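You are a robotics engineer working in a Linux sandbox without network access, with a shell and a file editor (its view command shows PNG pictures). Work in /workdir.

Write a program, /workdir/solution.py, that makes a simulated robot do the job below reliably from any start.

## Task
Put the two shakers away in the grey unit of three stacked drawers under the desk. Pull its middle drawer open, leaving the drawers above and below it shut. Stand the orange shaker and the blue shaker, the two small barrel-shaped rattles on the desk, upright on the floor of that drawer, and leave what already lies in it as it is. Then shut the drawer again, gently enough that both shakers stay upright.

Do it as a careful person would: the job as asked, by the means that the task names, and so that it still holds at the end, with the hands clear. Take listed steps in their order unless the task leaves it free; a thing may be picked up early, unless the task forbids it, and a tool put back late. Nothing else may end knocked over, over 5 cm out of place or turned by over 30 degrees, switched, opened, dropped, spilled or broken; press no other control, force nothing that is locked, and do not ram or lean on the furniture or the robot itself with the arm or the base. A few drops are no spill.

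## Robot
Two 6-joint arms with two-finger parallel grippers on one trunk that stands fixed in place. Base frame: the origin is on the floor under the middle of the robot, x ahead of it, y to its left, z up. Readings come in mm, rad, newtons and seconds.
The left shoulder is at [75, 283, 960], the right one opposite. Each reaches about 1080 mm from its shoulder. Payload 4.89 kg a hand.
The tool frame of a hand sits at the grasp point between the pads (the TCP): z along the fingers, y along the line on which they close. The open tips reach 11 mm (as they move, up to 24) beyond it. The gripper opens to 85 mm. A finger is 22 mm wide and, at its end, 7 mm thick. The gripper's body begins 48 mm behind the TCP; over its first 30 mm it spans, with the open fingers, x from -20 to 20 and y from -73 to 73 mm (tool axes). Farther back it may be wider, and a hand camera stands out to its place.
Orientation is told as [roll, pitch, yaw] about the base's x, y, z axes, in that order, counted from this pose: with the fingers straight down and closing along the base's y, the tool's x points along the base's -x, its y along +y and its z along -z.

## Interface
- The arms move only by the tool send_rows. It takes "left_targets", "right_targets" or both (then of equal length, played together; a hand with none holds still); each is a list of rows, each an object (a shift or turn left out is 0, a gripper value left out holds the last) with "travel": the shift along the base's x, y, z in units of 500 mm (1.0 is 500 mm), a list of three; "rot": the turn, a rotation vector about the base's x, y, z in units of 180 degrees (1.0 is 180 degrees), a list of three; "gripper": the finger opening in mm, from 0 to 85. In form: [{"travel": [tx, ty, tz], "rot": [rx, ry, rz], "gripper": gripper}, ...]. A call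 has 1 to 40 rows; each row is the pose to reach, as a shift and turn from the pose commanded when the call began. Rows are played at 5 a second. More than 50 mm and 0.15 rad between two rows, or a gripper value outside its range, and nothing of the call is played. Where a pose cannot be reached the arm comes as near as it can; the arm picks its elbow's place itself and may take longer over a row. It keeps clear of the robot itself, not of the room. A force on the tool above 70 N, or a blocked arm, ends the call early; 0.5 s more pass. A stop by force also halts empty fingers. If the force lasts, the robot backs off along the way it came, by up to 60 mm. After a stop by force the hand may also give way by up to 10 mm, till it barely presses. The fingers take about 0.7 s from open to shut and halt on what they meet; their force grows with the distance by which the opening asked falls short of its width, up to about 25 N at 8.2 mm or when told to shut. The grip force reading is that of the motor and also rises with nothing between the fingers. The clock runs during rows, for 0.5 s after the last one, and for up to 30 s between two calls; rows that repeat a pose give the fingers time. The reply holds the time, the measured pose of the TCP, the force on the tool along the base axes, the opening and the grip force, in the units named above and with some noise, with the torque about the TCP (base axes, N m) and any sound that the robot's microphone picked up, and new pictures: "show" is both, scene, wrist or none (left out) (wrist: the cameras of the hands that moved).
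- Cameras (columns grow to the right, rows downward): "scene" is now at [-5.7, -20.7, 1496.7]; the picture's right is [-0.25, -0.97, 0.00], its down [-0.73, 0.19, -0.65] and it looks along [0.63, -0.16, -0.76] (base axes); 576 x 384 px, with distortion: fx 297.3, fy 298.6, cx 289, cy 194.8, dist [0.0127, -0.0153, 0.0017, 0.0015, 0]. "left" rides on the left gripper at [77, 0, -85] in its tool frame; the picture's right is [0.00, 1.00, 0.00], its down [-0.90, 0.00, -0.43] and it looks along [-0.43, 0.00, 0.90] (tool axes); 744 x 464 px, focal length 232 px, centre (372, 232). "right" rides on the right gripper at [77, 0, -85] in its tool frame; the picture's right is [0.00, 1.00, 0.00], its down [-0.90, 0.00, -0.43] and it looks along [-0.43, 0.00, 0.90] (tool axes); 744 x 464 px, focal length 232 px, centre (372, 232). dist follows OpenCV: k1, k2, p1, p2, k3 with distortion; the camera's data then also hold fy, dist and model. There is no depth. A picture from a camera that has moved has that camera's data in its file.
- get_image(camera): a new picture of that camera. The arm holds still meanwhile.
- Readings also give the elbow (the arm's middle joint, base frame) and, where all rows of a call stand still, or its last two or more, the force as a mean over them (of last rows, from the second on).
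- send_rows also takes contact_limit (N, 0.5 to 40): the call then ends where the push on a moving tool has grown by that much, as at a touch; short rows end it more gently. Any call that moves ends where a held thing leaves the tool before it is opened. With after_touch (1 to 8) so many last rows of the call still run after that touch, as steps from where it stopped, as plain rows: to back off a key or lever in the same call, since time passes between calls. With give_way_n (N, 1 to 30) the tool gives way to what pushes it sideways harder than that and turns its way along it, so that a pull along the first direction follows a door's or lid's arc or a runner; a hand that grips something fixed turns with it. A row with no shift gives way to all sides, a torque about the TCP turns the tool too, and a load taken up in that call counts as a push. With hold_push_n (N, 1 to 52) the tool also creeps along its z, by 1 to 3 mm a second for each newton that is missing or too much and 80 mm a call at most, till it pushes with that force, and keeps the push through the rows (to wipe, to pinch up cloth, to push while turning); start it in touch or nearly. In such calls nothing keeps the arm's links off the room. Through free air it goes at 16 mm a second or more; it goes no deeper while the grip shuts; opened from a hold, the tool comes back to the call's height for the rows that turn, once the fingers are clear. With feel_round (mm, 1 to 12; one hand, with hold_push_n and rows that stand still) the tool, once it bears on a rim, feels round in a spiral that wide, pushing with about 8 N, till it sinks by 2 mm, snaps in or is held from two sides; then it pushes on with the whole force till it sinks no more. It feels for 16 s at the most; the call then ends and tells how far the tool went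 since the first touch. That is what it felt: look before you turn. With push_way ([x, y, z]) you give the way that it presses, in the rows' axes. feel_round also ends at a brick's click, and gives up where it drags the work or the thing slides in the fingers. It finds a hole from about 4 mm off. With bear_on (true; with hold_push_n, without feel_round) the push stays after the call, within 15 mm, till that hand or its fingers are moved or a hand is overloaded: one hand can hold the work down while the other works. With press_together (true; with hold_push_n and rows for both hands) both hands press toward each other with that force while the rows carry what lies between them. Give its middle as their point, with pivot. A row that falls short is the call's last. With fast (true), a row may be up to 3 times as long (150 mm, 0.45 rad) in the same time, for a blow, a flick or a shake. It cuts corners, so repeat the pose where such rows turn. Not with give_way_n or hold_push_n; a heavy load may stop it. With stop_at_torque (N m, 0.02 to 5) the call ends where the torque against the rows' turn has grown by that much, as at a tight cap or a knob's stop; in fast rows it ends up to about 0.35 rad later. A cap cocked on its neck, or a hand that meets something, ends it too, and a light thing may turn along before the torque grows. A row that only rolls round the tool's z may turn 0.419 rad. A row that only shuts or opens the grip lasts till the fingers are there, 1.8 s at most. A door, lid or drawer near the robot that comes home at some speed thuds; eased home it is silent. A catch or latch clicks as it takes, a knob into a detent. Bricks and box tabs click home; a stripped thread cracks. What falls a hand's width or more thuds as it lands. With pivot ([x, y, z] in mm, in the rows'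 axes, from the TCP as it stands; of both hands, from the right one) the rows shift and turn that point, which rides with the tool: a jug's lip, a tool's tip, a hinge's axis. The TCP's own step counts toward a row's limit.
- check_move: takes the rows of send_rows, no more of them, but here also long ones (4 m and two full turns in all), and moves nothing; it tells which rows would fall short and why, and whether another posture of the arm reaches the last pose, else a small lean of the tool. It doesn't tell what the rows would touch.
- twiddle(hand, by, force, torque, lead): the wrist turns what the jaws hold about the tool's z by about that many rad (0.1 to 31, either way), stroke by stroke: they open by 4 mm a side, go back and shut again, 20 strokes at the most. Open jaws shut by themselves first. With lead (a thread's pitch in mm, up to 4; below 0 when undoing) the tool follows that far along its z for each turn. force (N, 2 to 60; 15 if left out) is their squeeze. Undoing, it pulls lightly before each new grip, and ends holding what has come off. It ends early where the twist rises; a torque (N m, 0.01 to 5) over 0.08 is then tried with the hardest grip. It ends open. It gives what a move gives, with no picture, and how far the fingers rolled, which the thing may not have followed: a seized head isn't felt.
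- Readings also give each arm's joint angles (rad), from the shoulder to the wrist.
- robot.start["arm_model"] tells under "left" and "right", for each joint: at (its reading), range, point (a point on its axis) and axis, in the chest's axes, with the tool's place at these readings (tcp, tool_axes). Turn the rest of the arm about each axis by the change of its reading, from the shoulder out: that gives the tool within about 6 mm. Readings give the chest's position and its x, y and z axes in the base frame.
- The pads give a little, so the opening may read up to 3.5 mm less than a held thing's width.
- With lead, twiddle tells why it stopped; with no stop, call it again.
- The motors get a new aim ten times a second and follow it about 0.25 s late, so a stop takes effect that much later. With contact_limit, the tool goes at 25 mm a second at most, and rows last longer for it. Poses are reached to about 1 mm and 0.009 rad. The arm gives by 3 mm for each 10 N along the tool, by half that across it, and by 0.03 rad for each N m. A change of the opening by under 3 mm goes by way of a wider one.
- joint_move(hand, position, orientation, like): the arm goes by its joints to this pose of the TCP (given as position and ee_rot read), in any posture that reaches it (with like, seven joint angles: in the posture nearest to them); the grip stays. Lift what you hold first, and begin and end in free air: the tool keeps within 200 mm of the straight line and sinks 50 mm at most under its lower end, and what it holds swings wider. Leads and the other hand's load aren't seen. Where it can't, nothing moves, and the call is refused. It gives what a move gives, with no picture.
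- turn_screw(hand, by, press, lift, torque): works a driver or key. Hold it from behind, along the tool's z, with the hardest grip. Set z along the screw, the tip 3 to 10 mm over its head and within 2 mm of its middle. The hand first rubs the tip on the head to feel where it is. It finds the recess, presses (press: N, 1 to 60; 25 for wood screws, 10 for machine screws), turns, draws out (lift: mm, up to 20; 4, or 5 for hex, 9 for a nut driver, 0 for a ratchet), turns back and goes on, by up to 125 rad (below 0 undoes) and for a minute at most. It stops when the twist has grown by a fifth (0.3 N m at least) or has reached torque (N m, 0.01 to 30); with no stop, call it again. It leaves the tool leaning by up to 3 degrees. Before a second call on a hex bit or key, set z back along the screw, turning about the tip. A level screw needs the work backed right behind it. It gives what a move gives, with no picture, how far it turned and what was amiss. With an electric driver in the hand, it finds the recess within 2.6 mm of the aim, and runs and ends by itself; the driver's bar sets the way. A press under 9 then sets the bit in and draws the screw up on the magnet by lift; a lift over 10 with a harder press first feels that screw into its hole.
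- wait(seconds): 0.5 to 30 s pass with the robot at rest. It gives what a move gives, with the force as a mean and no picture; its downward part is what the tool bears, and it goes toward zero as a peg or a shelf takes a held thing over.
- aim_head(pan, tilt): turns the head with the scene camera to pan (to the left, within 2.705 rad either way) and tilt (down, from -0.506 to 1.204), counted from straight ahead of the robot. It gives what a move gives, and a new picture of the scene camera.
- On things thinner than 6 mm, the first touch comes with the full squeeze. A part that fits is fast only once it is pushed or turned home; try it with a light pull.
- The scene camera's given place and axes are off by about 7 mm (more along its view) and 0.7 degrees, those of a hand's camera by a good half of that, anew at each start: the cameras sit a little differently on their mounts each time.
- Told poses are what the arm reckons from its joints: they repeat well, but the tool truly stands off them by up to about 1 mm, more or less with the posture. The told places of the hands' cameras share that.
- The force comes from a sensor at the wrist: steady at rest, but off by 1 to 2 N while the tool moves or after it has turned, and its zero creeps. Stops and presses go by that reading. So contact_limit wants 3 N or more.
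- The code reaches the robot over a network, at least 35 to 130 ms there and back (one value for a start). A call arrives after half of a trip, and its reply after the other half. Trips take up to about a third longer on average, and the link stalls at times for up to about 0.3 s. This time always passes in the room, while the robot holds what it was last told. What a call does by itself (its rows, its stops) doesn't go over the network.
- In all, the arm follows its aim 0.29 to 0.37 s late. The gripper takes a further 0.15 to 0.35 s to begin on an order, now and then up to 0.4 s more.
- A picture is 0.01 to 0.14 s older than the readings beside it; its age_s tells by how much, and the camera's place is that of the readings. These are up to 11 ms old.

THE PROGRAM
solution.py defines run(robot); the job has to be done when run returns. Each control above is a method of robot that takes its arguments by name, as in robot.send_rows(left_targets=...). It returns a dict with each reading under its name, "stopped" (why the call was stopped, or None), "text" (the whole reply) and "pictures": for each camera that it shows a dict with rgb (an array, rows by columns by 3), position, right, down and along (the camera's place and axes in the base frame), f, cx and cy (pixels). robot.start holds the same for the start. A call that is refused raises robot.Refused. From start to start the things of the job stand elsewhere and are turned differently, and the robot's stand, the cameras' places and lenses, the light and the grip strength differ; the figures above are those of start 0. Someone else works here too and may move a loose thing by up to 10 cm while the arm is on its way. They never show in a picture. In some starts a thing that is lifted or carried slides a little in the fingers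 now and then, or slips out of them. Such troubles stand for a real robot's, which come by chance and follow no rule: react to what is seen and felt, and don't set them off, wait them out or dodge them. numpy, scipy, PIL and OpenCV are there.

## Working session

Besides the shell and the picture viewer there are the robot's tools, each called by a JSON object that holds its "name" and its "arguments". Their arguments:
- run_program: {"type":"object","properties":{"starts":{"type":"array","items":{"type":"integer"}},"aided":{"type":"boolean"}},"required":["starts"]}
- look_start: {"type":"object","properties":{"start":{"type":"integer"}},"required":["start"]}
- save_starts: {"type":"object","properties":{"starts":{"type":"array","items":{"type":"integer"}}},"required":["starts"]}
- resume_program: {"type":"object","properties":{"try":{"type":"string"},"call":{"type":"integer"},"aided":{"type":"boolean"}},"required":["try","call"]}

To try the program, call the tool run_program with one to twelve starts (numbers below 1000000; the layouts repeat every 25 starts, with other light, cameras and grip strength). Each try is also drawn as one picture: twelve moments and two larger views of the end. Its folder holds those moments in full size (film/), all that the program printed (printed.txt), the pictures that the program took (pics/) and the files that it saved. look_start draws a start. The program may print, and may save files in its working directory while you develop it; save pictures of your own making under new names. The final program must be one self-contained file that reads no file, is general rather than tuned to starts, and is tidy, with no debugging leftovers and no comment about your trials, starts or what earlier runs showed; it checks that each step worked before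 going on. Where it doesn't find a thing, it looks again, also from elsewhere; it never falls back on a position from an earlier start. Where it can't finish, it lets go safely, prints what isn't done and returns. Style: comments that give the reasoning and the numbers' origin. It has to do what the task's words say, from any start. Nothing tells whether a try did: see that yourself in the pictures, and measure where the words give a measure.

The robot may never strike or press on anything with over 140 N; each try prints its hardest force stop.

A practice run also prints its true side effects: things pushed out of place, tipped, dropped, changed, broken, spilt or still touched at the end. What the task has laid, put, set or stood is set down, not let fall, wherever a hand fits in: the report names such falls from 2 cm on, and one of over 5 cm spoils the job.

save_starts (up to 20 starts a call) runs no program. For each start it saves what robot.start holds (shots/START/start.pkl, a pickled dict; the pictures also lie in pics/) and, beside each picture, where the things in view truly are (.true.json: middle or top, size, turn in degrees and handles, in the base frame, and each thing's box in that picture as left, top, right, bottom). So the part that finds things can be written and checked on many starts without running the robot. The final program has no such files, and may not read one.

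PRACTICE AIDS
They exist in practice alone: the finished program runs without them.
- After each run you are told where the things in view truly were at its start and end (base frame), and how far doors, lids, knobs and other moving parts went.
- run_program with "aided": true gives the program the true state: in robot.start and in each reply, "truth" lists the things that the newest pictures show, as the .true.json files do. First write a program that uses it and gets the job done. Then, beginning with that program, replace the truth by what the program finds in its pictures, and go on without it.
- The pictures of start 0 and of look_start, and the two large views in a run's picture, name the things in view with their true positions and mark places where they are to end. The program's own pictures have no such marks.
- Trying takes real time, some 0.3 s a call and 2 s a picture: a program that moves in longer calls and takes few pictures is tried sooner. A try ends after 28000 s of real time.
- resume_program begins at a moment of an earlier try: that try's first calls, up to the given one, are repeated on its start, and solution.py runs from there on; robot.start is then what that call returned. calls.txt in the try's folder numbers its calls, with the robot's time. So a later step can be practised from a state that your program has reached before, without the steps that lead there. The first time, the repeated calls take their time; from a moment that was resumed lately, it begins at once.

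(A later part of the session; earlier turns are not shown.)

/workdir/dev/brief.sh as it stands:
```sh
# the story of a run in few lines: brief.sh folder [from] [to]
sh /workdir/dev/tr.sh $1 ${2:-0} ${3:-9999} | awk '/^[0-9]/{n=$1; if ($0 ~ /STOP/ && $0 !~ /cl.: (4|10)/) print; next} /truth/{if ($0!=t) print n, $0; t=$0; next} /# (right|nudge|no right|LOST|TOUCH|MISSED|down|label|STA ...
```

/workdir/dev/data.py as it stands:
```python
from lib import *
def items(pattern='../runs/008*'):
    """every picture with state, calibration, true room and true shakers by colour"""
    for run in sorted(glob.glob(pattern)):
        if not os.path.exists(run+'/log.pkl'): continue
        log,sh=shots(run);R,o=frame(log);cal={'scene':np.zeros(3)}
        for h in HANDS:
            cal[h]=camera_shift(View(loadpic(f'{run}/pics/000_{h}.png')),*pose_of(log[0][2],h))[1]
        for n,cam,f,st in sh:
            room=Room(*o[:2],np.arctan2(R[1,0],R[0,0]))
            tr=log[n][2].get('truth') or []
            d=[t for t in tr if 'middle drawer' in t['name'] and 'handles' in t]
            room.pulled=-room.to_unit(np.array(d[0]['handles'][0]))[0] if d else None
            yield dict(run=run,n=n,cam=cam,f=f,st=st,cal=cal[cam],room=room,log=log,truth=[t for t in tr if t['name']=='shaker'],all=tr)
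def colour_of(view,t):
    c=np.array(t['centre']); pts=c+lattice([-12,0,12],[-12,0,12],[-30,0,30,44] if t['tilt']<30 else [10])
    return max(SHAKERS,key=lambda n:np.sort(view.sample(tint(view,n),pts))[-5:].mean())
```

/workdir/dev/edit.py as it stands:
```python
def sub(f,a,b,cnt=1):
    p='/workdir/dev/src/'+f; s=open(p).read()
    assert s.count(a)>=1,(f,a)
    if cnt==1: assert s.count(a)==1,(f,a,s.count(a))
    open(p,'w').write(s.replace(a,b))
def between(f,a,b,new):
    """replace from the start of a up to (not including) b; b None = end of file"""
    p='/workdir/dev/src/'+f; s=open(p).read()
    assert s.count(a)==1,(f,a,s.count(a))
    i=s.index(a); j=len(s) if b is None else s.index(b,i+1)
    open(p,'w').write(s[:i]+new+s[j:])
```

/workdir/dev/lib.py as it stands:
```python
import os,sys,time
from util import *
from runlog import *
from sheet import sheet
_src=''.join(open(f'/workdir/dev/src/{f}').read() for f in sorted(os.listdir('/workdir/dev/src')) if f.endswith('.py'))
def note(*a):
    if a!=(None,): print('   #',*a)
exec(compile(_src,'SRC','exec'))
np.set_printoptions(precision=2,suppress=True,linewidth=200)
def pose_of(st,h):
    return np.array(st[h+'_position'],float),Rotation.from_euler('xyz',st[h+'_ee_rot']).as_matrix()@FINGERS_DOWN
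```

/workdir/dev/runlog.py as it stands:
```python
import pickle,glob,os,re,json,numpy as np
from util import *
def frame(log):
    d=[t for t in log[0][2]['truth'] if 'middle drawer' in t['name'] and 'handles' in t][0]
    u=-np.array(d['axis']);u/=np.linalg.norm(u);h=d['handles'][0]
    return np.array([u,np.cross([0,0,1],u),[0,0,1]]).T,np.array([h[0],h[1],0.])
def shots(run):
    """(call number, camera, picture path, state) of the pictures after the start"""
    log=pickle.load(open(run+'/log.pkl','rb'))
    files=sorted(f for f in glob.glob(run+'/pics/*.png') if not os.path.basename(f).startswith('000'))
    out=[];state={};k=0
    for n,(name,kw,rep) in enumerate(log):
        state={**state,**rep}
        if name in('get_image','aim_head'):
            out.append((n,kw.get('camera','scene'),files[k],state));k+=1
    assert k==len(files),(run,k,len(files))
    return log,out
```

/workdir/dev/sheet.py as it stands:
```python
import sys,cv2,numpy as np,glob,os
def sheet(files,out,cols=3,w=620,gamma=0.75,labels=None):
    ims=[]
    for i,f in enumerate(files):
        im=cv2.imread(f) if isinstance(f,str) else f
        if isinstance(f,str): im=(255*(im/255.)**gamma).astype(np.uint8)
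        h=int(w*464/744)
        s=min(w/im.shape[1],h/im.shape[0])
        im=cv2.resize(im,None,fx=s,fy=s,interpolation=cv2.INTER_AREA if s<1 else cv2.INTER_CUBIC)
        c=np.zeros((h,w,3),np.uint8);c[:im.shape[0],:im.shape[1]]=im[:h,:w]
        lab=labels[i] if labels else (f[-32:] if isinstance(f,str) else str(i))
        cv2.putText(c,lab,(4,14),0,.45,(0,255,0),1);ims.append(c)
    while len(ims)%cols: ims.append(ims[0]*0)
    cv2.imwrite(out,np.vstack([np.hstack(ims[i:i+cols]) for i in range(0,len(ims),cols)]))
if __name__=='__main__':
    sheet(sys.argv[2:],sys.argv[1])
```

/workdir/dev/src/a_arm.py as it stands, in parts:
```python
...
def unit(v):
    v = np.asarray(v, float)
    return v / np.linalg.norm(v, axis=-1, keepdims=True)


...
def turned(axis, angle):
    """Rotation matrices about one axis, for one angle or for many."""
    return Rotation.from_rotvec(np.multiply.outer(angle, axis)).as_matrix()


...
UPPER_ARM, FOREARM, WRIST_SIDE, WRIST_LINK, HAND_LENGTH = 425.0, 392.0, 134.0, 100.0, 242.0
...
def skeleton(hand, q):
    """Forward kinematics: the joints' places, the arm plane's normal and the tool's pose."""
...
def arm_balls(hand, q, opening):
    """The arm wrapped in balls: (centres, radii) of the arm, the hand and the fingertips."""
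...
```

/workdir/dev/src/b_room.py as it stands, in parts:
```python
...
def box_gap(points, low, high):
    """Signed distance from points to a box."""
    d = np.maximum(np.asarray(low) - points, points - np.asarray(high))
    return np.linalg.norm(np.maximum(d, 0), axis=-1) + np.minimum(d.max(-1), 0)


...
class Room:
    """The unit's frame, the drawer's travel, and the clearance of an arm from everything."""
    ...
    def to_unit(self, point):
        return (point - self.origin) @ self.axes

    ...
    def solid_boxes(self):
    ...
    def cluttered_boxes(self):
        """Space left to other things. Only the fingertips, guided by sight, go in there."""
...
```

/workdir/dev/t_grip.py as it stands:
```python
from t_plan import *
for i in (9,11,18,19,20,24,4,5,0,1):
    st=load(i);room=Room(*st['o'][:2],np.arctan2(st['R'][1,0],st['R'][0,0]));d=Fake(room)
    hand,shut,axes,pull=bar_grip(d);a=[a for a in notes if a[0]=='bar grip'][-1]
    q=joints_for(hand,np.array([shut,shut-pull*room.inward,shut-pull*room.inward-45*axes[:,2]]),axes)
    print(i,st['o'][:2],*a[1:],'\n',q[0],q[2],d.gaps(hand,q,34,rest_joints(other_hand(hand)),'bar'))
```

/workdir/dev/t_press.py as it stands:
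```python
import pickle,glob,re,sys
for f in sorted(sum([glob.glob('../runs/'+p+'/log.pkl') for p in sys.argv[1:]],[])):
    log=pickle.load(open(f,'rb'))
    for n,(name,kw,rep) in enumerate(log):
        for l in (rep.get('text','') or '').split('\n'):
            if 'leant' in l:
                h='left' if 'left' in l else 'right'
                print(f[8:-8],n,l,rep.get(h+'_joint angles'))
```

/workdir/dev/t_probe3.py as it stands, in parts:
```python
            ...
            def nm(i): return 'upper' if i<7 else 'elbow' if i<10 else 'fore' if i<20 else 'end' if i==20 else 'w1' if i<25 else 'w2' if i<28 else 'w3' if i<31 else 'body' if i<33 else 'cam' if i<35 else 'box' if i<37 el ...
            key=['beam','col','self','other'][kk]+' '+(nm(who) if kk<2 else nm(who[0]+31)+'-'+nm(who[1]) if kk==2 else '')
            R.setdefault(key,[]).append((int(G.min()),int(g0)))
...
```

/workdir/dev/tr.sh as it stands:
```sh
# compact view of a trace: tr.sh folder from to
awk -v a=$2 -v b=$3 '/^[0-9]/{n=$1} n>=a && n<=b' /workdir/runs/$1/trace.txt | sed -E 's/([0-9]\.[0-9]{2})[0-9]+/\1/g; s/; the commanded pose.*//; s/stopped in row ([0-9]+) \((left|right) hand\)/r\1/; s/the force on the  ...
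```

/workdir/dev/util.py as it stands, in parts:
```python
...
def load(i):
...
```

{"name": "run_program", "arguments": {"starts": [54,56,59,55,70,57], "aided": true}}

```text
start 54: the program ran to its end; ended at 473 s after 135 calls; force stops 0; side effects: shaker orange tipped; picture: runs/031_start54/film.png
truly, at the start (base frame, mm): middle drawer unit drawer middle [888.0, 40.0, 349.0], slid to 0.0 (shut 0.0, open 405.0); shaker middle [800.0, 281.0, 795.0], turned 25.0 degrees; shaker middle [870.0, -196.0, 795.0], turned -12.0 degrees; guitar pick middle [969.0, -219.0, 751.0], turned -90.0 degrees; tin lid middle [1000.0, -140.0, 778.0], turned -90.0 degrees; pick tin middle [1000.0, -140.0, 765.0], turned -90.0 degrees; guitar pick middle [1013.0, -265.0, 751.0], turned -40.0 degrees; pen middle [959.0, 404.0, 754.0], turned -93.0 degrees; battery middle [1000.0, 0.0, 757.0], turned -104.0 degrees; marker middle [958.0, 198.0, 757.0], turned -86.0 degrees
truly, at the end (base frame, mm): middle drawer unit drawer middle [888.0, 40.0, 349.0], slid to -0.0 (shut 0.0, open 405.0)
truly, parts that move: middle drawer unit drawer slides from 0 (shut) to 405 (open) mm: 0 at the start, 0 to 331.3 on the way, -0 at the end; top drawer unit drawer slides from 0 (shut) to 405 (open) mm: 0 at the start, 0 to 0 on the way, 0 at the end; bottom drawer unit drawer slides from 0 (shut) to 405 (open) mm: 0 at the start, 0 to 0 on the way, 0 at the end; charger switch turns from -12 (shut) to 12 (open) degrees: -12 at the start, -12 to -12 on the way, -12 at the end; copy button slides from 0 (shut) to 2 (open) mm: -0 at the start, -0 to -0 on the way, -0 at the end; first spring contact slides from 0 (shut) to 4 (open) mm: -0 at the start,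 -0 to -0 on the way, -0 at the end; dock switch turns from -12 (shut) to 12 (open) degrees: -12 at the start, -12 to -12 on the way, -12 at the end; second spring contact slides from 0 (shut) to 4 (open) mm: -0 at the start, -0 to -0 on the way, -0 at the end
Not done: the orange shaker does not stand in the drawer

start 56: the program ran to its end; ended at 411 s after 157 calls; force stops 0; side effects: none; picture: runs/031_start56/film.png
truly, at the start (base frame, mm): middle drawer unit drawer middle [883.0, 232.0, 349.0], slid to 0.0 (shut 0.0, open 405.0); shaker middle [781.0, 265.0, 795.0], turned -170.0 degrees; shaker middle [948.0, 94.0, 795.0], turned 176.0 degrees; drive middle [798.0, 501.0, 808.0], turned -45.0 degrees; marker middle [820.0, 393.0, 757.0], turned -41.0 degrees; pen middle [675.0, 539.0, 754.0], turned -48.0 degrees; drive middle [827.0, 530.0, 808.0], turned -45.0 degrees; copy button middle [716.0, 592.0, 805.0], slid to -0.0 (shut 0.0, open 2.0); charger switch middle [899.0, 384.0, 780.0], turned to -12.0 degrees (shut -12.0, open 12.0); drive rack middle [827.0, 530.0, 765.0], turned -45.0 degrees; drive middle [857.0, 560.0, 808.0], turned -45.0 degrees; dock switch middle [661.0, 647.0, 806.0], turned to -12.0 degrees (shut -12.0, open 12.0); drive dock middle [709.0, 638.0, 777.0], turned -45.0 degrees; battery charger middle [942.0, 391.0, 765.0], turned -45.0 degrees; battery middle [974.0, 313.0, 757.0], turned -37.0 degrees; battery middle [990.0, 283.0, 757.0], turned -59.0 degrees
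truly, at the end (base frame, mm): middle drawer unit drawer middle [883.0, 232.0, 349.0], slid to -0.0 (shut 0.0, open 405.0); shaker middle [879.0, 109.0, 357.0], turned 8.0 degrees; shaker middle [889.0, 339.0, 357.0], turned -18.0 degrees; microphone switch middle [478.0, 810.0, 866.0], turned to -12.0 degrees (shut -12.0, open 12.0); pen middle [675.0, 539.0, 754.0], turned -48.0 degrees; microphone middle [484.0, 838.0, 862.0], turned -45.0 degrees; drive dock middle [709.0, 638.0, 777.0], turned -45.0 degrees
truly, parts that move: middle drawer unit drawer slides from 0 (shut) to 405 (open) mm: 0 at the start, 0 to 384 on the way, -0 at the end; copy button slides from 0 (shut) to 2 (open) mm: -0 at the start, -0 to -0 on the way, -0 at the end; charger switch turns from -12 (shut) to 12 (open) degrees: -12 at the start, -12 to -12 on the way, -12 at the end; dock switch turns from -12 (shut) to 12 (open) degrees: -12 at the start, -12 to -12 on the way, -12 at the end; top drawer unit drawer slides from 0 (shut) to 405 (open) mm: 0 at the start, 0 to 0 on the way, 0 at the end; bottom drawer unit drawer slides from 0 (shut) to 405 (open) mm: 0 at the start, 0 to 0 on the way, 0 at the end; first spring contact slides from 0 (shut) to 4 (open) mm: -0 at the start, -0 to -0 on the way, -0 at the end; second spring contact slides from 0 (shut) to 4 (open) mm: -0 at the start, -0 to -0 on the way, -0 at the end
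Both shakers stand in the middle drawer, and it is shut.

start 59: the program ran to its end; ended at 410 s after 138 calls; force stops 0; side effects: none; picture: runs/031_start59/film.png
truly, at the start (base frame, mm): middle drawer unit drawer middle [918.0, 268.0, 349.0], slid to 0.0 (shut 0.0, open 405.0); shaker middle [619.0, 405.0, 795.0], turned -135.0 degrees; shaker middle [1021.0, 72.0, 795.0], turned 83.0 degrees; pen middle [710.0, 575.0, 754.0], turned -48.0 degrees; marker middle [855.0, 429.0, 757.0], turned -41.0 degrees; drive middle [833.0, 536.0, 808.0], turned -45.0 degrees; copy button middle [752.0, 627.0, 805.0], slid to -0.0 (shut 0.0, open 2.0)
truly, at the end (base frame, mm): middle drawer unit drawer middle [918.0, 268.0, 349.0], slid to -0.0 (shut 0.0, open 405.0); microphone switch middle [513.0, 846.0, 866.0], turned to -12.0 degrees (shut -12.0, open 12.0); pen middle [710.0, 575.0, 754.0], turned -48.0 degrees
truly, parts that move: middle drawer unit drawer slides from 0 (shut) to 405 (open) mm: 0 at the start, 0 to 359.8 on the way, -0 at the end; copy button slides from 0 (shut) to 2 (open) mm: -0 at the start, -0 to -0 on the way, -0 at the end; dock switch turns from -12 (shut) to 12 (open) degrees: -12 at the start, -12 to -12 on the way, -12 at the end; microphone switch turns from -12 (shut) to 12 (open) degrees: -12 at the start, -12 to -12 on the way, -12 at the end; top drawer unit drawer slides from 0 (shut) to 405 (open) mm: 0 at the start, 0 to 0 on the way, 0 at the end; bottom drawer unit drawer slides from 0 (shut) to 405 (open) mm: 0 at the start, 0 to 0 on the way, 0 at the end; charger switch turns from -12 (shut) to 12 (open) degrees: -12 at the start, -12 to -12 on the way, -12 at the end; second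 spring contact slides from 0 (shut) to 4 (open) mm: -0 at the start, -0 to -0 on the way, -0 at the end
Both shakers stand in the middle drawer, and it is shut.

start 55: the program ran to its end; ended at 330 s after 118 calls; force stops 0; side effects: shaker blue tipped; picture: runs/031_start55/film.png
truly, at the start (base frame, mm): middle drawer unit drawer middle [938.0, 90.0, 349.0], slid to 0.0 (shut 0.0, open 405.0); shaker middle [946.0, -28.0, 795.0], turned 67.0 degrees; shaker middle [927.0, -181.0, 795.0], turned 113.0 degrees; marker middle [1008.0, 248.0, 757.0], turned -86.0 degrees; pen middle [1009.0, 454.0, 754.0], turned -93.0 degrees; drive middle [1068.0, 340.0, 808.0], turned -90.0 degrees; copy button middle [1075.0, 462.0, 805.0], slid to -0.0 (shut 0.0, open 2.0); charger switch middle [1057.0, 186.0, 780.0], turned to -12.0 degrees (shut -12.0, open 12.0); drive middle [1110.0, 340.0, 808.0], turned -90.0 degrees; drive rack middle [1110.0, 340.0, 765.0], turned -90.0 degrees; drive dock middle [1103.0, 500.0, 777.0], turned -90.0 degrees
truly, at the end (base frame, mm): middle drawer unit drawer middle [938.0, 90.0, 349.0], slid to -0.0 (shut 0.0, open 405.0)
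truly, parts that move: middle drawer unit drawer slides from 0 (shut) to 405 (open) mm: 0 at the start, 0 to 384.8 on the way, -0 at the end; copy button slides from 0 (shut) to 2 (open) mm: -0 at the start, -0 to -0 on the way, -0 at the end; charger switch turns from -12 (shut) to 12 (open) degrees: -12 at the start, -12 to -12 on the way, -12 at the end; top drawer unit drawer slides from 0 (shut) to 405 (open) mm: 0 at the start, 0 to 0 on the way, 0 at the end; bottom drawer unit drawer slides from 0 (shut) to 405 (open) mm: 0 at the start, 0 to 0 on the way, 0 at the end; second spring contact slides from 0 (shut) to 4 (open) mm: -0 at the start, -0 to -0 on the way, -0 at the end; first spring contact slides from 0 (shut) to 4 (open) mm: -0 at the start, -0 to -0 on the way, -0 at the end
Both shakers stand in the middle drawer, and it is shut.

start 70: the program ran to its end; ended at 465 s after 163 calls; force stops 0; side effects: shaker orange was dropped, not set down; shaker was let fall 18 cm into its place; picture: runs/031_start70/film.png
truly, at the start (base frame, mm): middle drawer unit drawer middle [883.0, 303.0, 349.0], slid to 0.0 (shut 0.0, open 405.0); shaker middle [769.0, 438.0, 795.0], turned 45.0 degrees; shaker middle [827.0, 376.0, 795.0], turned -92.0 degrees; pen middle [675.0, 610.0, 754.0], turned -48.0 degrees; drive middle [798.0, 571.0, 808.0], turned -45.0 degrees; copy button middle [716.0, 663.0, 805.0], slid to -0.0 (shut 0.0, open 2.0); dock switch middle [661.0, 717.0, 806.0], turned to -12.0 degrees (shut -12.0, open 12.0); marker middle [820.0, 464.0, 757.0], turned -41.0 degrees; drive middle [827.0, 601.0, 808.0], turned -45.0 degrees; drive dock middle [709.0, 709.0, 777.0], turned -45.0 degrees; drive rack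 middle [827.0, 601.0, 765.0], turned -45.0 degrees; drive middle [857.0, 631.0, 808.0], turned -45.0 degrees; charger switch middle [899.0, 455.0, 780.0], turned to -12.0 degrees (shut -12.0, open 12.0); battery charger middle [942.0, 461.0, 765.0], turned -45.0 degrees
truly, at the end (base frame, mm): middle drawer unit drawer middle [883.0, 303.0, 349.0], slid to -0.0 (shut 0.0, open 405.0); pen middle [675.0, 610.0, 754.0], turned -48.0 degrees
truly, parts that move: middle drawer unit drawer slides from 0 (shut) to 405 (open) mm: 0 at the start, 0 to 331.3 on the way, -0 at the end; copy button slides from 0 (shut) to 2 (open) mm: -0 at the start, -0 to -0 on the way, -0 at the end; dock switch turns from -12 (shut) to 12 (open) degrees: -12 at the start, -12 to -12 on the way, -12 at the end; charger switch turns from -12 (shut) to 12 (open) degrees: -12 at the start, -12 to -12 on the way, -12 at the end; top drawer unit drawer slides from 0 (shut) to 405 (open) mm: 0 at the start, 0 to 0 on the way, 0 at the end; bottom drawer unit drawer slides from 0 (shut) to 405 (open) mm: 0 at the start, 0 to 0 on the way, 0 at the end; first spring contact slides from 0 (shut) to 4 (open) mm: -0 at the start, -0 to -0 on the way, -0 at the end; second spring contact slides from 0 (shut) to 4 (open) mm: -0 at the start, -0 to -0 on the way, -0 at the end
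Both shakers stand in the middle drawer, and it is shut.

start 57: the program ran to its end; ended at 397 s after 124 calls; force stops 0; side effects: none; picture: runs/031_start57/film.png
truly, at the start (base frame, mm): middle drawer unit drawer middle [888.0, 40.0, 349.0], slid to 0.0 (shut 0.0, open 405.0); shaker middle [835.0, 279.0, 795.0], turned -64.0 degrees; shaker middle [924.0, -237.0, 795.0], turned -159.0 degrees; marker middle [958.0, 198.0, 757.0], turned -86.0 degrees; drive middle [1018.0, 290.0, 808.0], turned -90.0 degrees; pen middle [959.0, 404.0, 754.0], turned -93.0 degrees; charger switch middle [1007.0, 136.0, 780.0], turned to -12.0 degrees (shut -12.0, open 12.0)
truly, at the end (base frame, mm): middle drawer unit drawer middle [888.0, 40.0, 349.0], slid to -0.0 (shut 0.0, open 405.0)
truly, parts that move: middle drawer unit drawer slides from 0 (shut) to 405 (open) mm: 0 at the start, 0 to 329.6 on the way, -0 at the end; charger switch turns from -12 (shut) to 12 (open) degrees: -12 at the start, -12 to -12 on the way, -12 at the end; top drawer unit drawer slides from 0 (shut) to 405 (open) mm: 0 at the start, 0 to 0 on the way, 0 at the end; bottom drawer unit drawer slides from 0 (shut) to 405 (open) mm: 0 at the start, 0 to 0 on the way, 0 at the end; copy button slides from 0 (shut) to 2 (open) mm: -0 at the start, -0 to -0 on the way, -0 at the end; first spring contact slides from 0 (shut) to 4 (open) mm: -0 at the start, -0 to -0 on the way, -0 at the end; second spring contact slides from 0 (shut) to 4 (open) mm: -0 at the start, -0 to -0 on the way, -0 at the end
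Both shakers stand in the middle drawer, and it is shut.
```

```bash
cd /workdir/dev; for s in 55 54 70; do echo == $s; sh brief.sh 031_start$s | grep -v "STAGED move"; done; python3 t_sum.py 031 | cut -c1-100; python3 t_press.py '031*' | tail
```

```text
== 55
3 truth [([222, -118, 795], 0), ([203, -271, 795], 0)]
29 truth [([222, -117, 795], 0), ([203, -271, 795], 0)]
31 truth [([38, -6, 815], 0), ([203, -271, 795], 0)]
31 # slide ((0.76), (0.89)) 0.67 1.29
33 # down 0.10 True
38 truth [([-87, 34, 357], 0), ([203, -271, 795], 0)]
52 truth [([-87, 34, 357], 0), ([38, -89, 815], 0)]
52 # slide ((0.53), (0.60)) 0.67 0.10
56 # STAGED [-106.14 -72.34 626.9 ]
56 # LOST staged [-106.04 -72.14 627.5 ]
60 truth [([-89, 40, 357], 0), ([-35, 9, 333], 90)]
62 # label -6.0
62 # right blue right cost 4.0 side 1 grip [ 15. -1. -22. 15.] to [-91.67 -66. 333. ] [-0.97 0.26 0. ] top 392.0
71 # down 0.5 True
76 truth [([-89, 40, 357], 0), ([-90, -69, 333], 90)]
78 # label 0.0
78 # right blue left cost 0.48 side 0 grip [30. -1. 11. 7.] to [-245.67 -94. 357. ] [0. 0. 1.] top 422.0
85 left 6 {'cl': 6} t 230.2 [624.6, 26.5, 360.7] F [-0.1, 0.5, -0.4] w 56.6 g 0.1 STOP r6: the arm was blocked (forearm on something outside)
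85 # TOUCH 20.72
86 # right blue left cost 0.82 side 0 grip [30. -1. 22. 7.] to [-245.67 -94. 357. ] [0. 0. 1.] top 422.0
88 truth [([-85, 40, 357], 0), ([-85, -69, 333], 90)]
91 left 6 {'cl': 6} t 248.0 [617.2, 29.2, 349] F [0.4, 0.1, -0.3] w 56.6 g 0.0 STOP r6: the arm was blocked (forearm on something outside)
91 # TOUCH 9.07
92 # right blue left cost 0.67 side 0 grip [30. -1. 0. 7.] to [-245.67 -94. 357. ] [0. 0. 1.] top 392.0
94 truth [([-80, 40, 357], 0), ([-81, -69, 333], 90)]
100 # down -0.5 True
105 truth [([-80, 40, 357], 0), ([-244, -94, 357], 180)]
113 # shut 0.16 True
== 54
3 truth [([126, 241, 795], 0), ([196, -236, 795], 0)]
30 truth [([33, -14, 814], 0), ([196, -236, 795], 0)]
30 # slide ((0.73), (-1.10)) 0.67 -0.29
34 # STAGED [-154.69 -32.88 685.2 ]
34 # LOST staged [-154.99 -32.48 685.9 ]
38 truth [([-190, -3, 333], 90), ([196, -236, 795], 0)]
40 # label 0.0
42 # label 0.0
44 # label 0.0
44 # right orange right cost 3.05 side 0 grip [15. -1. 0. 7.] to [-191.08 -66. 333. ] [0.71 0.71 0. ] top 392.0
56 # down 0.19 True
62 truth [([-194, -68, 332], 90), ([196, -236, 795], 0)]
64 # label 0.0
66 # label 0.0
66 # right orange left cost 0.6 side 0 grip [30. -1. 11. 7.] to [-205.08 -94. 357. ] [0. 0. 1.] top 422.0
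78 # down 0.19 True
83 truth [([-206, -95, 357], 180), ([196, -236, 795], 0)]
85 # label 0.0
87 # label 0.0
89 # label -11.0
89 # no righting 0 18 106
94 # label 0.0
94 # no righting 0 17 110
110 truth [([-206, -95, 357], 180), ([36, -80, 814], 0)]
110 # slide ((0.58), (2.60)) 0.66 1.10
112 # down 1.0 True
119 # label 0.0
119 # no righting 0 14 88
130 # shut 0.0 True
133 truth [([126, -95, 357], 180), ([212, -39, 357], 0)]
== 70
3 truth [([230, 176, 795], 0), ([227, 91, 795], 0)]
29 truth [([229, 177, 795], 0), ([227, 91, 795], 0)]
31 truth [([35, -13, 815], 0), ([227, 91, 795], 0)]
31 # slide ((0.63), (0.10)) 0.65 1.10
35 # STAGED [-167.49 -42.74 615.7 ]
35 # LOST staged [-167.21 -43.03 615.7 ]
39 truth [([-153, -95, 332], 90), ([227, 91, 795], 0)]
42 # label -15.0
42 # right orange right cost 7.71 side 0 grip [-15. -1. 22. 15.] to [-191.82 -66. 333. ] [0.71 0.71 0. ] top 422.0
48 right 6 {'cl': 6} t 131.2 [704.7, -41.4, 356.9] F [-0.7, -0.4, 2.6] w 56.2 g 0.3 STOP r6: touch
48 # TOUCH 9.10
49 # no righting 0 17 97
49 # nudge [35.99 -0.97 0. ] left [ 0. -30. 1. 0. -8.] 0.36
49 # nudge [35.99 -0.97 0. ] right [ 10. 0. -1. -15. -8.] 0.68
56 right 8 {'cl': 3} t 153.6 [662.5, -18.2, 376.6] F [-0.3, -0.4, 0.4] w 0.0 g 20.5 STOP r6: touch
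61 truth [([-119, -100, 332], 90), ([227, 91, 795], 0)]
64 # label 13.0
64 # right orange right cost 6.15 side 0 grip [-15. -1. 22. 15.] to [-191.82 -66. 333. ] [0.71 0.71 0. ] top 392.0
70 right 6 {'cl': 6} t 196.4 [733.4, -19.1, 357.1] F [-0.3, -1.1, 2.2] w 55.9 g 0.3 STOP r6: touch
70 # TOUCH 9.46
71 # no righting 0 18 95
71 # nudge [-35.97 1.37 0. ] left [ 20. -15. 1. 0. -8.] 0.58
71 # nudge [-35.97 1.37 0. ] right [ 0. 0. -1. -15. -8.] 0.49
78 right 8 {'cl': 3} t 219.3 [715.5, 26.2, 375.4] F [-0.2, 0.1, 0.2] w 0.0 g 21.3 STOP r6: touch
83 truth [([-154, -102, 332], 90), ([227, 91, 795], 0)]
85 # label 14.0
85 # no righting 0 18 95
85 # nudge [35.94 -2.09 0. ] left [ 0. -30. 1. 0. -8.] 0.26
85 # nudge [35.94 -2.09 0. ] right [ 10. 0. -1. -28. -8.] 0.79
96 truth [([-182, -10, 333], 90), ([227, 91, 795], 0)]
98 # label 16.0
98 # right orange right cost 3.3 side 0 grip [15. -1. 0. 7.] to [-191.82 -80. 333. ] [0.5 0.87 0. ] top 392.0
108 # down -0.10 True
113 truth [([-190, -83, 332], 90), ([227, 91, 795], 0)]
115 # label 13.0
115 # right orange right cost 0.78 side 0 grip [46. 1. 11. 7.] to [-177.82 -80. 357. ] [0. 0. 1.] top 422.0
124 # down -1.60 True
129 truth [([-175, -82, 357], 0), ([227, 91, 795], 0)]
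142 truth [([-175, -82, 357], 0), ([228, 92, 795], 0)]
144 truth [([-175, -82, 357], 0), ([35, 1, 815], 0)]
144 # slide ((0.87), (0.89)) 0.88 3.5
146 # down 0.0 True
151 truth [([-175, -82, 357], 0), ([-107, -40, 357], 0)]
158 # shut 0.46 True
161 truth [([156, -82, 357], 0), ([224, -40, 357], 0)]
031_start54 33:heard: thud truth:STAGED truth:again0.02 truth:near[-80.0, 54.0] 34:STAGED 34:LOST tr
031_start55 55:heard: thud 85:the left forearm leant on something, up to 73 N 85:stopped in row 6 (l
031_start56 56:heard: thud truth:STAGED truth:again0.01 truth:near[-78.0, -45.0] truth:STAGED truth:
031_start57 32:heard: thud truth:STAGED truth:again0.0 truth:near[-8.0, 59.0] 33:STAGED 33:LOST trut
031_start59 56:heard: thud truth:STAGED truth:again0.0 truth:near[-71.0, -36.0] truth:STAGED truth:a
031_start70 34:heard: thud truth:STAGED truth:again0.0 truth:near[70.0, 8.0] 35:STAGED 35:LOST truth
031_start55 85 the left forearm leant on something, up to 73 N [0.45, 1.689, 0.0, 1.319, 3.524, 1.676, 0.182]
031_start55 91 the left forearm leant on something, up to 68 N [0.45, 1.716, 0.0, 1.309, 3.538, 1.672, 0.175]
031_start55 92 the left forearm leant on something, up to 16 N [0.475, 1.527, 0.0, 1.632, 3.672, 1.684, 0.197]
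```

```bash
cd /workdir/dev; cat > t_lean.py <<'E'
from lib import *
for run,o,yaw,pull,hand,q in [('55',(724,90),0,385-4,'left',[0.45, 1.689, 1.319, 3.524, 1.676, 0.182]),('55',(724,90),0,385-9,'left',[0.45, 1.716, 1.309, 3.538, 1.672, 0.175])]:
    room=Room(*o,yaw);room.pulled=pull;q=np.array(q)
    arm,body,tips=arm_balls(hand,q,56)
    c=np.vstack([arm[0],body[0]]);r=np.r_[arm[1],body[1]];loc=room.to_unit(c)
    G=np.array([box_gap(loc,*b)-r for b in room.solid_boxes()+room.cluttered_boxes()])
    for i in np.argsort(G.min(0))[:6]: print(i,loc[i].round(),r[i],G[:,i].argmin(),G[:,i].min().round())
    print([room.to_unit(x).round() for x in skeleton(hand,q)[:4]])
    print('18-24',loc[17:25].round().tolist(),G.min(0)[17:25].round())
E
python3 t_lean.py; grep -c LOST ../runs/*/trace.txt | grep -v ":0" | tr '\n' ' '; ls ../runs/031_start55/film; sh tr.sh 031_start55 60 66;  ls ../runs/031_start55/pics | grep png | tr '\n' ' '
```

```text
24 [-295.    3.  521.] 43.0 8 28.0
25 [-295.    3.  521.] 43.0 8 28.0
37 [-143. -104.  418.] 24.0 10 36.0
20 [-237.  124.  521.] 64.0 11 36.0
33 [-220.  -34.  403.] 32.0 16 37.0
23 [-274.   47.  521.] 43.0 8 39.0
[array([-664.,  330.,  960.]), array([-284.,  146.,  910.]), array([-237.,  124.,  521.]), array([-217.,  -35.,  571.])]
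18-24 [[-250.0, 122.0, 608.0], [-245.0, 120.0, 565.0], [-240.0, 117.0, 521.0], [-237.0, 124.0, 521.0], [-231.0, 135.0, 521.0], [-253.0, 91.0, 521.0], [-274.0, 47.0, 521.0], [-295.0, 3.0, 521.0]] [127.  92.  62.  36.  53.  53.  39.  28.]
24 [-303.    7.  509.] 43.0 8 12.0
25 [-303.    7.  509.] 43.0 8 12.0
23 [-281.   51.  509.] 43.0 8 21.0
20 [-244.  127.  509.] 64.0 11 23.0
33 [-228.  -30.  391.] 32.0 16 25.0
42 [-137. -103.  380.] 17.0 16 29.0
[array([-664.,  330.,  960.]), array([-285.,  147.,  899.]), array([-244.,  127.,  509.]), array([-224.,  -31.,  558.])]
18-24 [[-256.0, 125.0, 596.0], [-252.0, 123.0, 552.0], [-247.0, 121.0, 509.0], [-244.0, 127.0, 509.0], [-239.0, 139.0, 509.0], [-260.0, 95.0, 509.0], [-281.0, 51.0, 509.0], [-303.0, 7.0, 509.0]] [111.  76.  48.  23.  40.  36.  21.  12.]
../runs/007_start1/trace.txt:1 ../runs/008_start32/trace.txt:1 ../runs/008_start33/trace.txt:1 ../runs/008_start38/trace.txt:1 ../runs/011_start47/trace.txt:1 ../runs/011_start48/trace.txt:1 ../runs/011_start49/trace.txt:1 ../runs/011_start50/trace.txt:4 ../runs/023_start32/trace.txt:1 ../runs/029_start54/trace.txt:1 ../runs/029_start56/trace.txt:1 ../runs/029_start59/trace.txt:1 ../runs/029_start65/trace.txt:1 ../runs/029_start68/trace.txt:1 ../runs/029_start72/trace.txt:2 ../runs/031_start54/trace.txt:1 ../runs/031_start55/trace.txt:1 ../runs/031_start56/trace.txt:1 ../runs/031_start57/trace.txt:1 ../runs/031_start59/trace.txt:1 ../runs/031_start70/trace.txt:1 00_0s.png
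01_27s.png
02_54s.png
03_74s.png
04_94s.png
05_116s.png
06_131s.png
07_164s.png
08_196s.png
09_242s.png
10_289s.png
11_330s.png
60 pic 'right'}
      truth [([-89, 40, 357], 0), ([-35, 9, 333], 90)]
   # fit orange (0.4, [-92, 38, 357]) (0.23, [-32, 47, 333])
   # fit blue (0.18, [-78, -5, 357]) (0.5, [-36, 9, 333])
   # spots 94 set()
   # eye [-185.67    8.6   483.  ] right
   # route 40 [57.88 51.42] 2 1
61 right 8 t 152.4 [652.6, 100.1, 460.4] F [-0.4, 0.5, -0.2] w 85.0 g 0.1 
62 pic 'right'}
      truth [([-89, 40, 357], 0), ([-35, 9, 333], 90)]
   # resting [ 1.23  0.5  -2.1 ] 0.99 0.02
   # label -6.0
   # right blue right cost 4.0 side 1 grip [ 15.  -1. -22.  15.] to [-91.67 -66.   333.  ] [-0.97  0.26  0.  ] top 392.0
63 right 1 t 164.2 [652.4, 100.2, 460.3] F [-1, 1.3, -1] w 56.2 g 0.1 
   # route 40 [52.2  18.15] 2 1
64 right 9 t 166.9 [673.8, 118.6, 442.1] F [-1.4, 0.3, -0.2] w 56.2 g 0.0 
65 pic 'right'}
      truth [([-89, 40, 357], 0), ([-35, 9, 333], 90)]
   # again 0.72
   # near 50.0 [-0.3 -1.9  0. ] 0.99
66 right 6 {'cl': 6} t 170.0 [689.8, 114.8, 394.7] F [0.1, 0.4, 0.8] w 56.2 g 0.0 
000_left.png 000_right.png 000_scene.png 004_right.png 010_left.png 022_left.png 025_left.png 029_right.png 033_right.png 036_right.png 040_right.png 042_right.png 052_right.png 054_right.png 057_right.png 060_right.png 063_right.png 067_right.png 069_right.png 079_right.png 081_right.png 085_right.png 087_right.png 098_right.png 101_right.png 106_left.png 109_left.png 114_left.png 116_left.png 121_left.png 123_left.png 133_left.png 137_left.png 146_left.png 
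```

```bash
cd /workdir/dev; python3 t_press.py '0*'; cat t_press.py; cat t_hit3.py | head -40
```

```text
020_start49 32 the left forearm leant on something, up to 50 N [0.41, 1.773, 0.0, 0.717, 2.485, 2.276, 1.578]
020_start49 33 the left forearm leant on something, up to 7 N [0.454, 1.777, 0.0, 0.695, 2.429, 2.276, 1.639]
024_start48 11 the left forearm leant on something, up to 41 N [0.574, 1.785, 0.0, 1.08, 3.536, 1.679, 0.476]
024_start48 12 the left forearm leant on something, up to 57 N [0.576, 1.785, 0.0, 1.084, 3.543, 1.684, 0.476]
024_start48 13 the left forearm leant on something, up to 9 N [0.599, 1.593, 0.0, 1.11, 2.075, 2.485, -0.831]
031_start55 85 the left forearm leant on something, up to 73 N [0.45, 1.689, 0.0, 1.319, 3.524, 1.676, 0.182]
031_start55 91 the left forearm leant on something, up to 68 N [0.45, 1.716, 0.0, 1.309, 3.538, 1.672, 0.175]
031_start55 92 the left forearm leant on something, up to 16 N [0.475, 1.527, 0.0, 1.632, 3.672, 1.684, 0.197]
import pickle,glob,re,sys
for f in sorted(sum([glob.glob('../runs/'+p+'/log.pkl') for p in sys.argv[1:]],[])):
    log=pickle.load(open(f,'rb'))
    for n,(name,kw,rep) in enumerate(log):
        for l in (rep.get('text','') or '').split('\n'):
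            if 'leant' in l:
                h='left' if 'left' in l else 'right'
                print(f[8:-8],n,l,rep.get(h+'_joint angles'))
from lib import *
import collections
best=collections.defaultdict(list)
for f in sorted(glob.glob('../runs/0*/log.pkl')):
    log=pickle.load(open(f,'rb'))
    try: R,o=frame(log)
    except Exception: continue
    if log[0][2]['t']>0: continue
    room=Room(*o[:2],np.arctan2(R[1,0],R[0,0]))
    pulls=[]
    for n,(name,kw,rep) in enumerate(log):
        d=[t for t in rep.get('truth') or [] if 'middle drawer' in t['name'] and 'handles' in t]
        if d and name!='send_rows' or n==0: room.pulled=-room.to_unit(np.array(d[0]['handles'][0]))[0]
        for h in HANDS:
            if h+'_targets' in kw and 'give_way_n' not in kw and not 5<rep[h+'_width']<36:
                q=np.delete(rep[h+'_joint angles'],2)
                parts=arm_balls(h,q,rep[h+'_width']);C=np.concatenate([p[0] for p in parts]);Rr=np.concatenate([p[1] for p in parts])
                G=np.array([box_gap(room.to_unit(C),*b)-Rr for b in room.solid_boxes()])
                for i in range(43): best[i].append((round(float(G[:,i].min()),1),int(G[:,i].argmin()),f[8:19],n))
for i in range(43): print(i,sorted(best[i])[:3])
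```

View /workdir/runs/031_start55/film/09_242s.png

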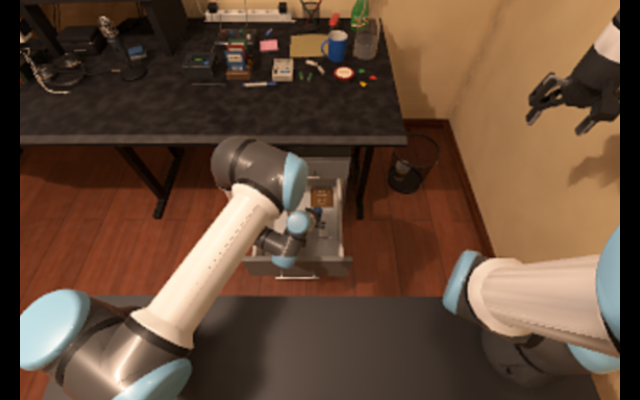

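```bash
cd /workdir/dev; cat > t_lean.py <<'E'
from lib import *
cases=[('55',5,385,'left',[0.45, 1.689, 1.319, 3.524, 1.676, 0.182]),('55',5,385-5,'left',[0.45, 1.716, 1.309, 3.538, 1.672, 0.175]),
('49',24,None,'left',[0.41, 1.773, 0.717, 2.485, 2.276, 1.578]),('48',23,None,'left',[0.574, 1.785, 1.08, 3.536, 1.679, 0.476]),('48',23,None,'left',[0.576, 1.785,1.084, 3.543, 1.684, 0.476])]
for run,lay,pull,hand,q in cases:
    st=load(lay);room=Room(*st['o'][:2],np.arctan2(st['R'][1,0],st['R'][0,0]));q=np.array(q)
    room.pulled=pull or (360 if lay==24 else 385)
    sh,mid,end,wrist,normal,tcp,axes=skeleton(hand,q);inner=end-WRIST_SIDE*normal;link=unit(wrist-inner)
    def cyl(c,ax,r):
        a=unit(np.cross(ax,[.1,.2,1]));P=c+r*turned(ax,np.linspace(0,6.28,72))@a
        G=np.array([box_gap(room.to_unit(P),*b) for b in room.solid_boxes()]);return round(G.min()),int(G.min(1).argmin())
    print(run,'end',room.to_unit(end).round(),'inner',room.to_unit(inner).round(),'end cap',cyl(end+55*normal,normal,40),'end mid',cyl(end,normal,40),'end in',cyl(end-50*normal,normal,40),'w2 cap',cyl(inner-55*link,link,40),'w2',cyl(inner,link,40),'w3 cap',cyl(wrist-55*axes[:,2],axes[:,2],40))
E
python3 t_lean.py; grep -h "pulled\|bar grip" ../runs/011_start4[89]/trace.txt
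```

```text
55 end [-237.  124.  521.] inner [-295.    3.  521.] end cap (51, 11) end mid (64, 11) end in (57, 8) w2 cap (4, 8) w2 (52, 8) w3 cap (150, 8)
55 end [-244.  127.  509.] inner [-303.    7.  509.] end cap (39, 11) end mid (52, 11) end in (39, 8) w2 cap (-9, 8) w2 (34, 8) w3 cap (135, 8)
49 end [-45. 106. 563.] inner [-170.   57.  563.] end cap (17, 1) end mid (31, 6) end in (75, 6) w2 cap (108, 11) w2 (131, 6) w3 cap (131, 0)
48 end [-125.  154.  493.] inner [-256.  126.  493.] end cap (23, 11) end mid (23, 11) end in (26, 11) w2 cap (10, 11) w2 (44, 8) w3 cap (128, 8)
48 end [-126.  155.  492.] inner [-258.  127.  492.] end cap (22, 11) end mid (23, 11) end in (25, 11) w2 cap (8, 11) w2 (43, 8) w3 cap (127, 8)
   # bar grip 0.7951869732020467 right [ -3.8   -1.04 372.53] [ 0.63  0.17 -0.75] 385.0
   # pulled [-385.18   -9.03   -0.33] [ 4.6 -0.5 -2.9]
   # bar grip 0.8269736825636506 left [ -4.17   0.   372.32] [ 0.69  0.   -0.72] 360.0
   # pulled [-361.14   -5.78    0.08] [1.3 3.5 2.2]
```

```bash
cd /workdir/dev; python3 - <<'E'
from edit import *
between('a_arm.py','    # Tubes as (from, to','    centres = np.stack([a +','''    link, back = (wrist - inner) / WRIST_LINK, -axes[..., 2]
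    # Tubes as (from, to, radius, balls); the upper arm runs 138 mm beside the arm's plane.
    tubes = [(shoulder - 138 * normal, middle - 138 * normal, 54, 7),
             (middle - 20 * normal, middle - 147 * normal, 58, 3),
             (middle - 7 * normal, end - 7 * normal, 41, 10),
             (end, inner, 43, 4), (inner, wrist, 43, 3), (wrist, wrist - 80 * back, 43, 3)]
    # Each wrist joint's housing, 80 mm thick, ends in a flat cap some 60 mm behind the joint.
    tubes += [(cap, cap, radius, 1) for cap, radius in
              ((end + 15 * normal, 62), (inner - 26 * link, 52), (wrist + 24 * back, 50))]
''')
E
sed -i "s/def nm(i):.*/def nm(i): return 'upper' if i<7 else 'elbow' if i<10 else 'fore' if i<20 else 'w1' if i<24 else 'w2' if i<27 else 'w3' if i<30 else 'cap%d'%(i-29) if i<33 else 'body' if i<35 else 'cam' if i<37 else 'box' if i<39 else 'grip' if i<46 else 'tips'/; s/who\[0\]+31/who[0]+33/; s/\[:9\]/[:6]/" t_probe3.py; python3 t_probe3.py; python3 t_grip.py | grep -v "^ \[" ; cat > t_lean2.py <<'E'
from lib import *
cases=[('55',5,385,'left',[0.45, 1.689, 1.319, 3.524, 1.676, 0.182]),
('49',24,None,'left',[0.41, 1.773, 0.717, 2.485, 2.276, 1.578]),('48',23,None,'left',[0.574, 1.785, 1.08, 3.536, 1.679, 0.476])]
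for run,lay,pull,hand,q in cases:
    st=load(lay);room=Room(*st['o'][:2],np.arctan2(st['R'][1,0],st['R'][0,0]));q=np.array(q)
    room.pulled=pull or (360 if lay==24 else 385)
    c,r=arm_balls(hand,q,56)[0];G=np.array([box_gap(room.to_unit(c),*b)-r for b in room.solid_boxes()])
    print(run,[(int(i),int(G[:,i].argmin()),round(G[:,i].min())) for i in np.argsort(G.min(0))[:3]])
E
python3 t_lean2.py
```

```text
beam box 1 [(3, 2)]
beam cam 18 [(0, 7), (-3, 9), (-10, -13), (-12, -7), (-13, -3), (-15, 0)]
beam cap1 23 [(25, 22), (22, 23), (18, 18), (17, 17), (13, 15), (9, 10)]
beam cap2 86 [(16, 33), (11, 13), (9, 6), (8, 10), (2, 6), (-3, -1)]
beam cap3 11 [(9, 16), (-3, -1), (-10, -3), (-16, -9), (-19, -10), (-20, -10)]
beam elbow 1 [(22, 29)]
beam fore 2 [(21, 24), (7, 19)]
beam grip 24 [(14, 10), (9, 14), (8, 13), (0, 19), (0, 9), (-1, 6)]
beam tips 43 [(13, 15), (9, 18), (7, 23), (6, 5), (3, 23), (3, 13)]
beam w1 1 [(-5, 0)]
beam w2 3 [(0, 7), (-4, 2), (-7, 0)]
beam w3 2 [(-14, -4), (-16, -10)]
bend 80 [(2.56, 1.2), (2.57, -2.3), (2.58, -1.8), (2.58, 0.6), (2.58, 0.7), (2.58, 0.8)]
col cam 1 [(-20, -4)]
col cap2 1 [(-22, -13)]
col cap3 4 [(1, -8), (-18, -17), (-19, -9), (-25, -24)]
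col elbow 7 [(5, 10), (1, 9), (0, 2), (-9, -5), (-21, -16), (-42, -37)]
col grip 1 [(-10, -2)]
col tips 2 [(-12, -8), (-14, -7)]
other  3 [(6, 14), (-3, 2), (-17, -12)]
self body-fore 16 [(23, 28), (23, 27), (22, 27), (21, 25), (19, 24), (19, 23)]
self body-upper 1 [(38, 44)]
self box-fore 17 [(24, 28), (9, 13), (5, 8), (0, 4), (0, 3), (-2, 7)]
self box-upper 1 [(16, 24)]
self cam-fore 29 [(40, 43), (19, 24), (16, 22), (16, 20), (14, 19), (13, 16)]
self cam-upper 2 [(20, 25), (-18, -16)]
self grip-fore 32 [(19, 24), (19, 21), (19, 21), (18, 21), (16, 20), (13, 19)]
self grip-upper 2 [(28, 29), (27, 30)]
self tips-fore 7 [(0, 6), (-6, 1), (-9, 0), (-14, 1), (-15, 2), (-16, -9)]
self tips-upper 5 [(7, 12), (-5, -6), (-14, -8), (-16, -6), (-16, -11)]
9 [766. 116.] 0.7316117937196122 left [ -4.17  30.   372.32] [ 0.69 -0.   -0.72] 360.0 
11 [802.  81.] 0.6839584101388394 left [ -3.8   31.04 372.53] [ 0.63 -0.17 -0.75] 385.0 
18 [731. 151.] 0.7017418871289397 left [ -4.17  -0.   372.32] [ 0.69 -0.   -0.72] 360.0 
19 [767. 116.] 0.7485979757577035 left [ -4.17  30.   372.32] [ 0.69 -0.   -0.72] 360.0 
20 [731. 152.] 0.7134424022899577 left [ -4.17  -0.   372.32] [ 0.69 -0.   -0.72] 360.0 
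24 [767. 116.] 0.7485979757577035 left [ -4.17  30.   372.32] [ 0.69 -0.   -0.72] 360.0 
4 [674.  40.] 0.4618611514647936 left [ -3.8    1.04 372.53] [ 0.63 -0.17 -0.75] 330.0 
5 [724.  90.] 0.8118489160152239 left [ -3.86   0.   372.6 ] [ 0.64  0.   -0.77] 385.0 
0 [767.  45.] 0.811848915866606 right [ -3.86  -0.   372.6 ] [ 0.64 -0.   -0.77] 385.0 
1 [696. 116.] 0.7601458633125288 right [ -3.8   -1.04 372.53] [ 0.63  0.17 -0.75] 385.0 
55 [(31, 8, 1), (23, 8, 29), (24, 8, 29)]
49 [(30, 6, -8), (20, 6, 16), (15, 0, 18)]
48 [(31, 11, -2), (30, 11, 1), (20, 11, 20)]
```

```bash
cd /workdir/dev; (python3 t_plan.py 0 13 > /tmp/after_a.txt & python3 t_plan.py 13 25 > /tmp/after_b.txt; wait); cat /tmp/after_a.txt /tmp/after_b.txt | awk '{o=""; for(i=1;i<=7;i++) o=o" "$i; for(i=9;i<=NF;i++) if ($i !~ /^40/) o=o" "$i; print o}' | paste - - ; cat t_lab.py | head -50
```

```text
 0 45 r 385.0 0.81 r0:1.04 l-40:1.15 12s	 1 45 r 385.0 0.76 r-24:1.15 r-24:1.24 20s
 2 45 r 385.0 0.81 r-12:1.31 r-24:1.31 13s	 3 45 r 385.0 0.76 r-12:1.31 l12:0.92 15s
 4 0 l 330.0 0.46 l0:0.83 r-12:0.87 18/20/4(2s) 18/21/4(13s) 18/19/4(10s) 36s	 5 0 l 385.0 0.81 r-24:1.61 r-12:1.02 18/19/5(4s) 10/10/3(21s) 35s
 6 45 r 385.0 0.81 r-24:1.21 r-32:0.97 18s	 7 0 l 330.0 0.46 l0:0.83 r-12:0.87 18/20/4(3s) 18/21/4(14s) 18/19/4(10s) 38s
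 8 45 r 385.0 0.81 r-32:1.40 r-12:0.83 13s	 9 45 l 360.0 0.73 r-24:1.14 l-40:1.20 20s
 10 45 r 385.0 0.81 l40:1.36 r-24:1.14 14s	 11 45 l 385.0 0.68 l-32:1.28 r-12:1.39 17s
 12 45 r 385.0 0.76 r-12:1.31 r-12:0.83 16s	 13 45 r 385.0 0.81 r-24:1.46 r-12:0.93 13s
 14 0 l 330.0 0.46 l0:0.79 r-12:0.87 18/20/4(3s) 18/21/4(15s) 18/19/4(10s) 42s	 15 45 r 385.0 0.81 r0:1.04 r-24:1.33 12s
 16 45 r 385.0 0.81 r-12:1.31 r-32:0.98 7s	 17 45 r 385.0 0.81 r-32:1.40 r0:1.47 15s
 18 45 l 360.0 0.7 l12:1.00 r-24:1.33 17s	 19 45 l 360.0 0.75 r-12:0.95 l-40:0.49 14s
 20 45 l 360.0 0.71 l12:1.00 l40:1.08 19s	 21 45 r 385.0 0.81 r-32:1.19 l12:0.92 18s
 22 45 r 385.0 0.76 r-24:1.37 r-24:1.20 14s	 23 45 r 385.0 0.76 l0:0.86 r40:1.08 14s
 24 45 l 360.0 0.75 l12:1.00 r-12:0.95 20s	
from data import *
import lib; lib.note=lambda *a:None
res=[];sco={}
for it in items('../runs/008*'):
    pos,ax=pose_of(it['st'],it['cam'])
    if it['cam']=='scene' or it['st'][it['cam']+'_width']<80: continue
    for t in it['truth']:
        c=np.array(t['centre'])
        view=View(loadpic(it['f']),it['cal']); px=view.project(c)
        if np.linalg.norm(c-pos)>330 or not(30<px[0]<714 and 20<px[1]<380) or (px[1]>250 and np.linalg.norm(c-pos)>120) or not it['room'].pulled: continue
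        name=colour_of(view,t); room=it['room']; p=room.to_unit(c)[:2]; level=DESK_TOP if c[2]>600 else DRAWER_FLOOR
        if (pos[2]>750)!=(level==DESK_TOP): continue
        sc,sh=find_shaker(view,name,room,p-20,p+20,level)
        k=(name,level,int(np.digitize(np.linalg.norm(c-pos),[30,80,130])))
        sco.setdefault(k,[]).append((sc,np.linalg.norm(sh.centre-c),label_sense(view,sh) if t['tilt']<5 else 0))
        if t['tilt']>5: print('lying',name,round(sc,2),sh.centre-c,sh.axis,label_sense(view,sh))
for k in sorted(sco):
    a=np.array(sco[k]); print(k,len(a),'score',np.percentile(a[:,0],[0,10,50]),'err',a[:,1].max().round(),'label',sorted(int(x) for x in a[:,2] if x))
```

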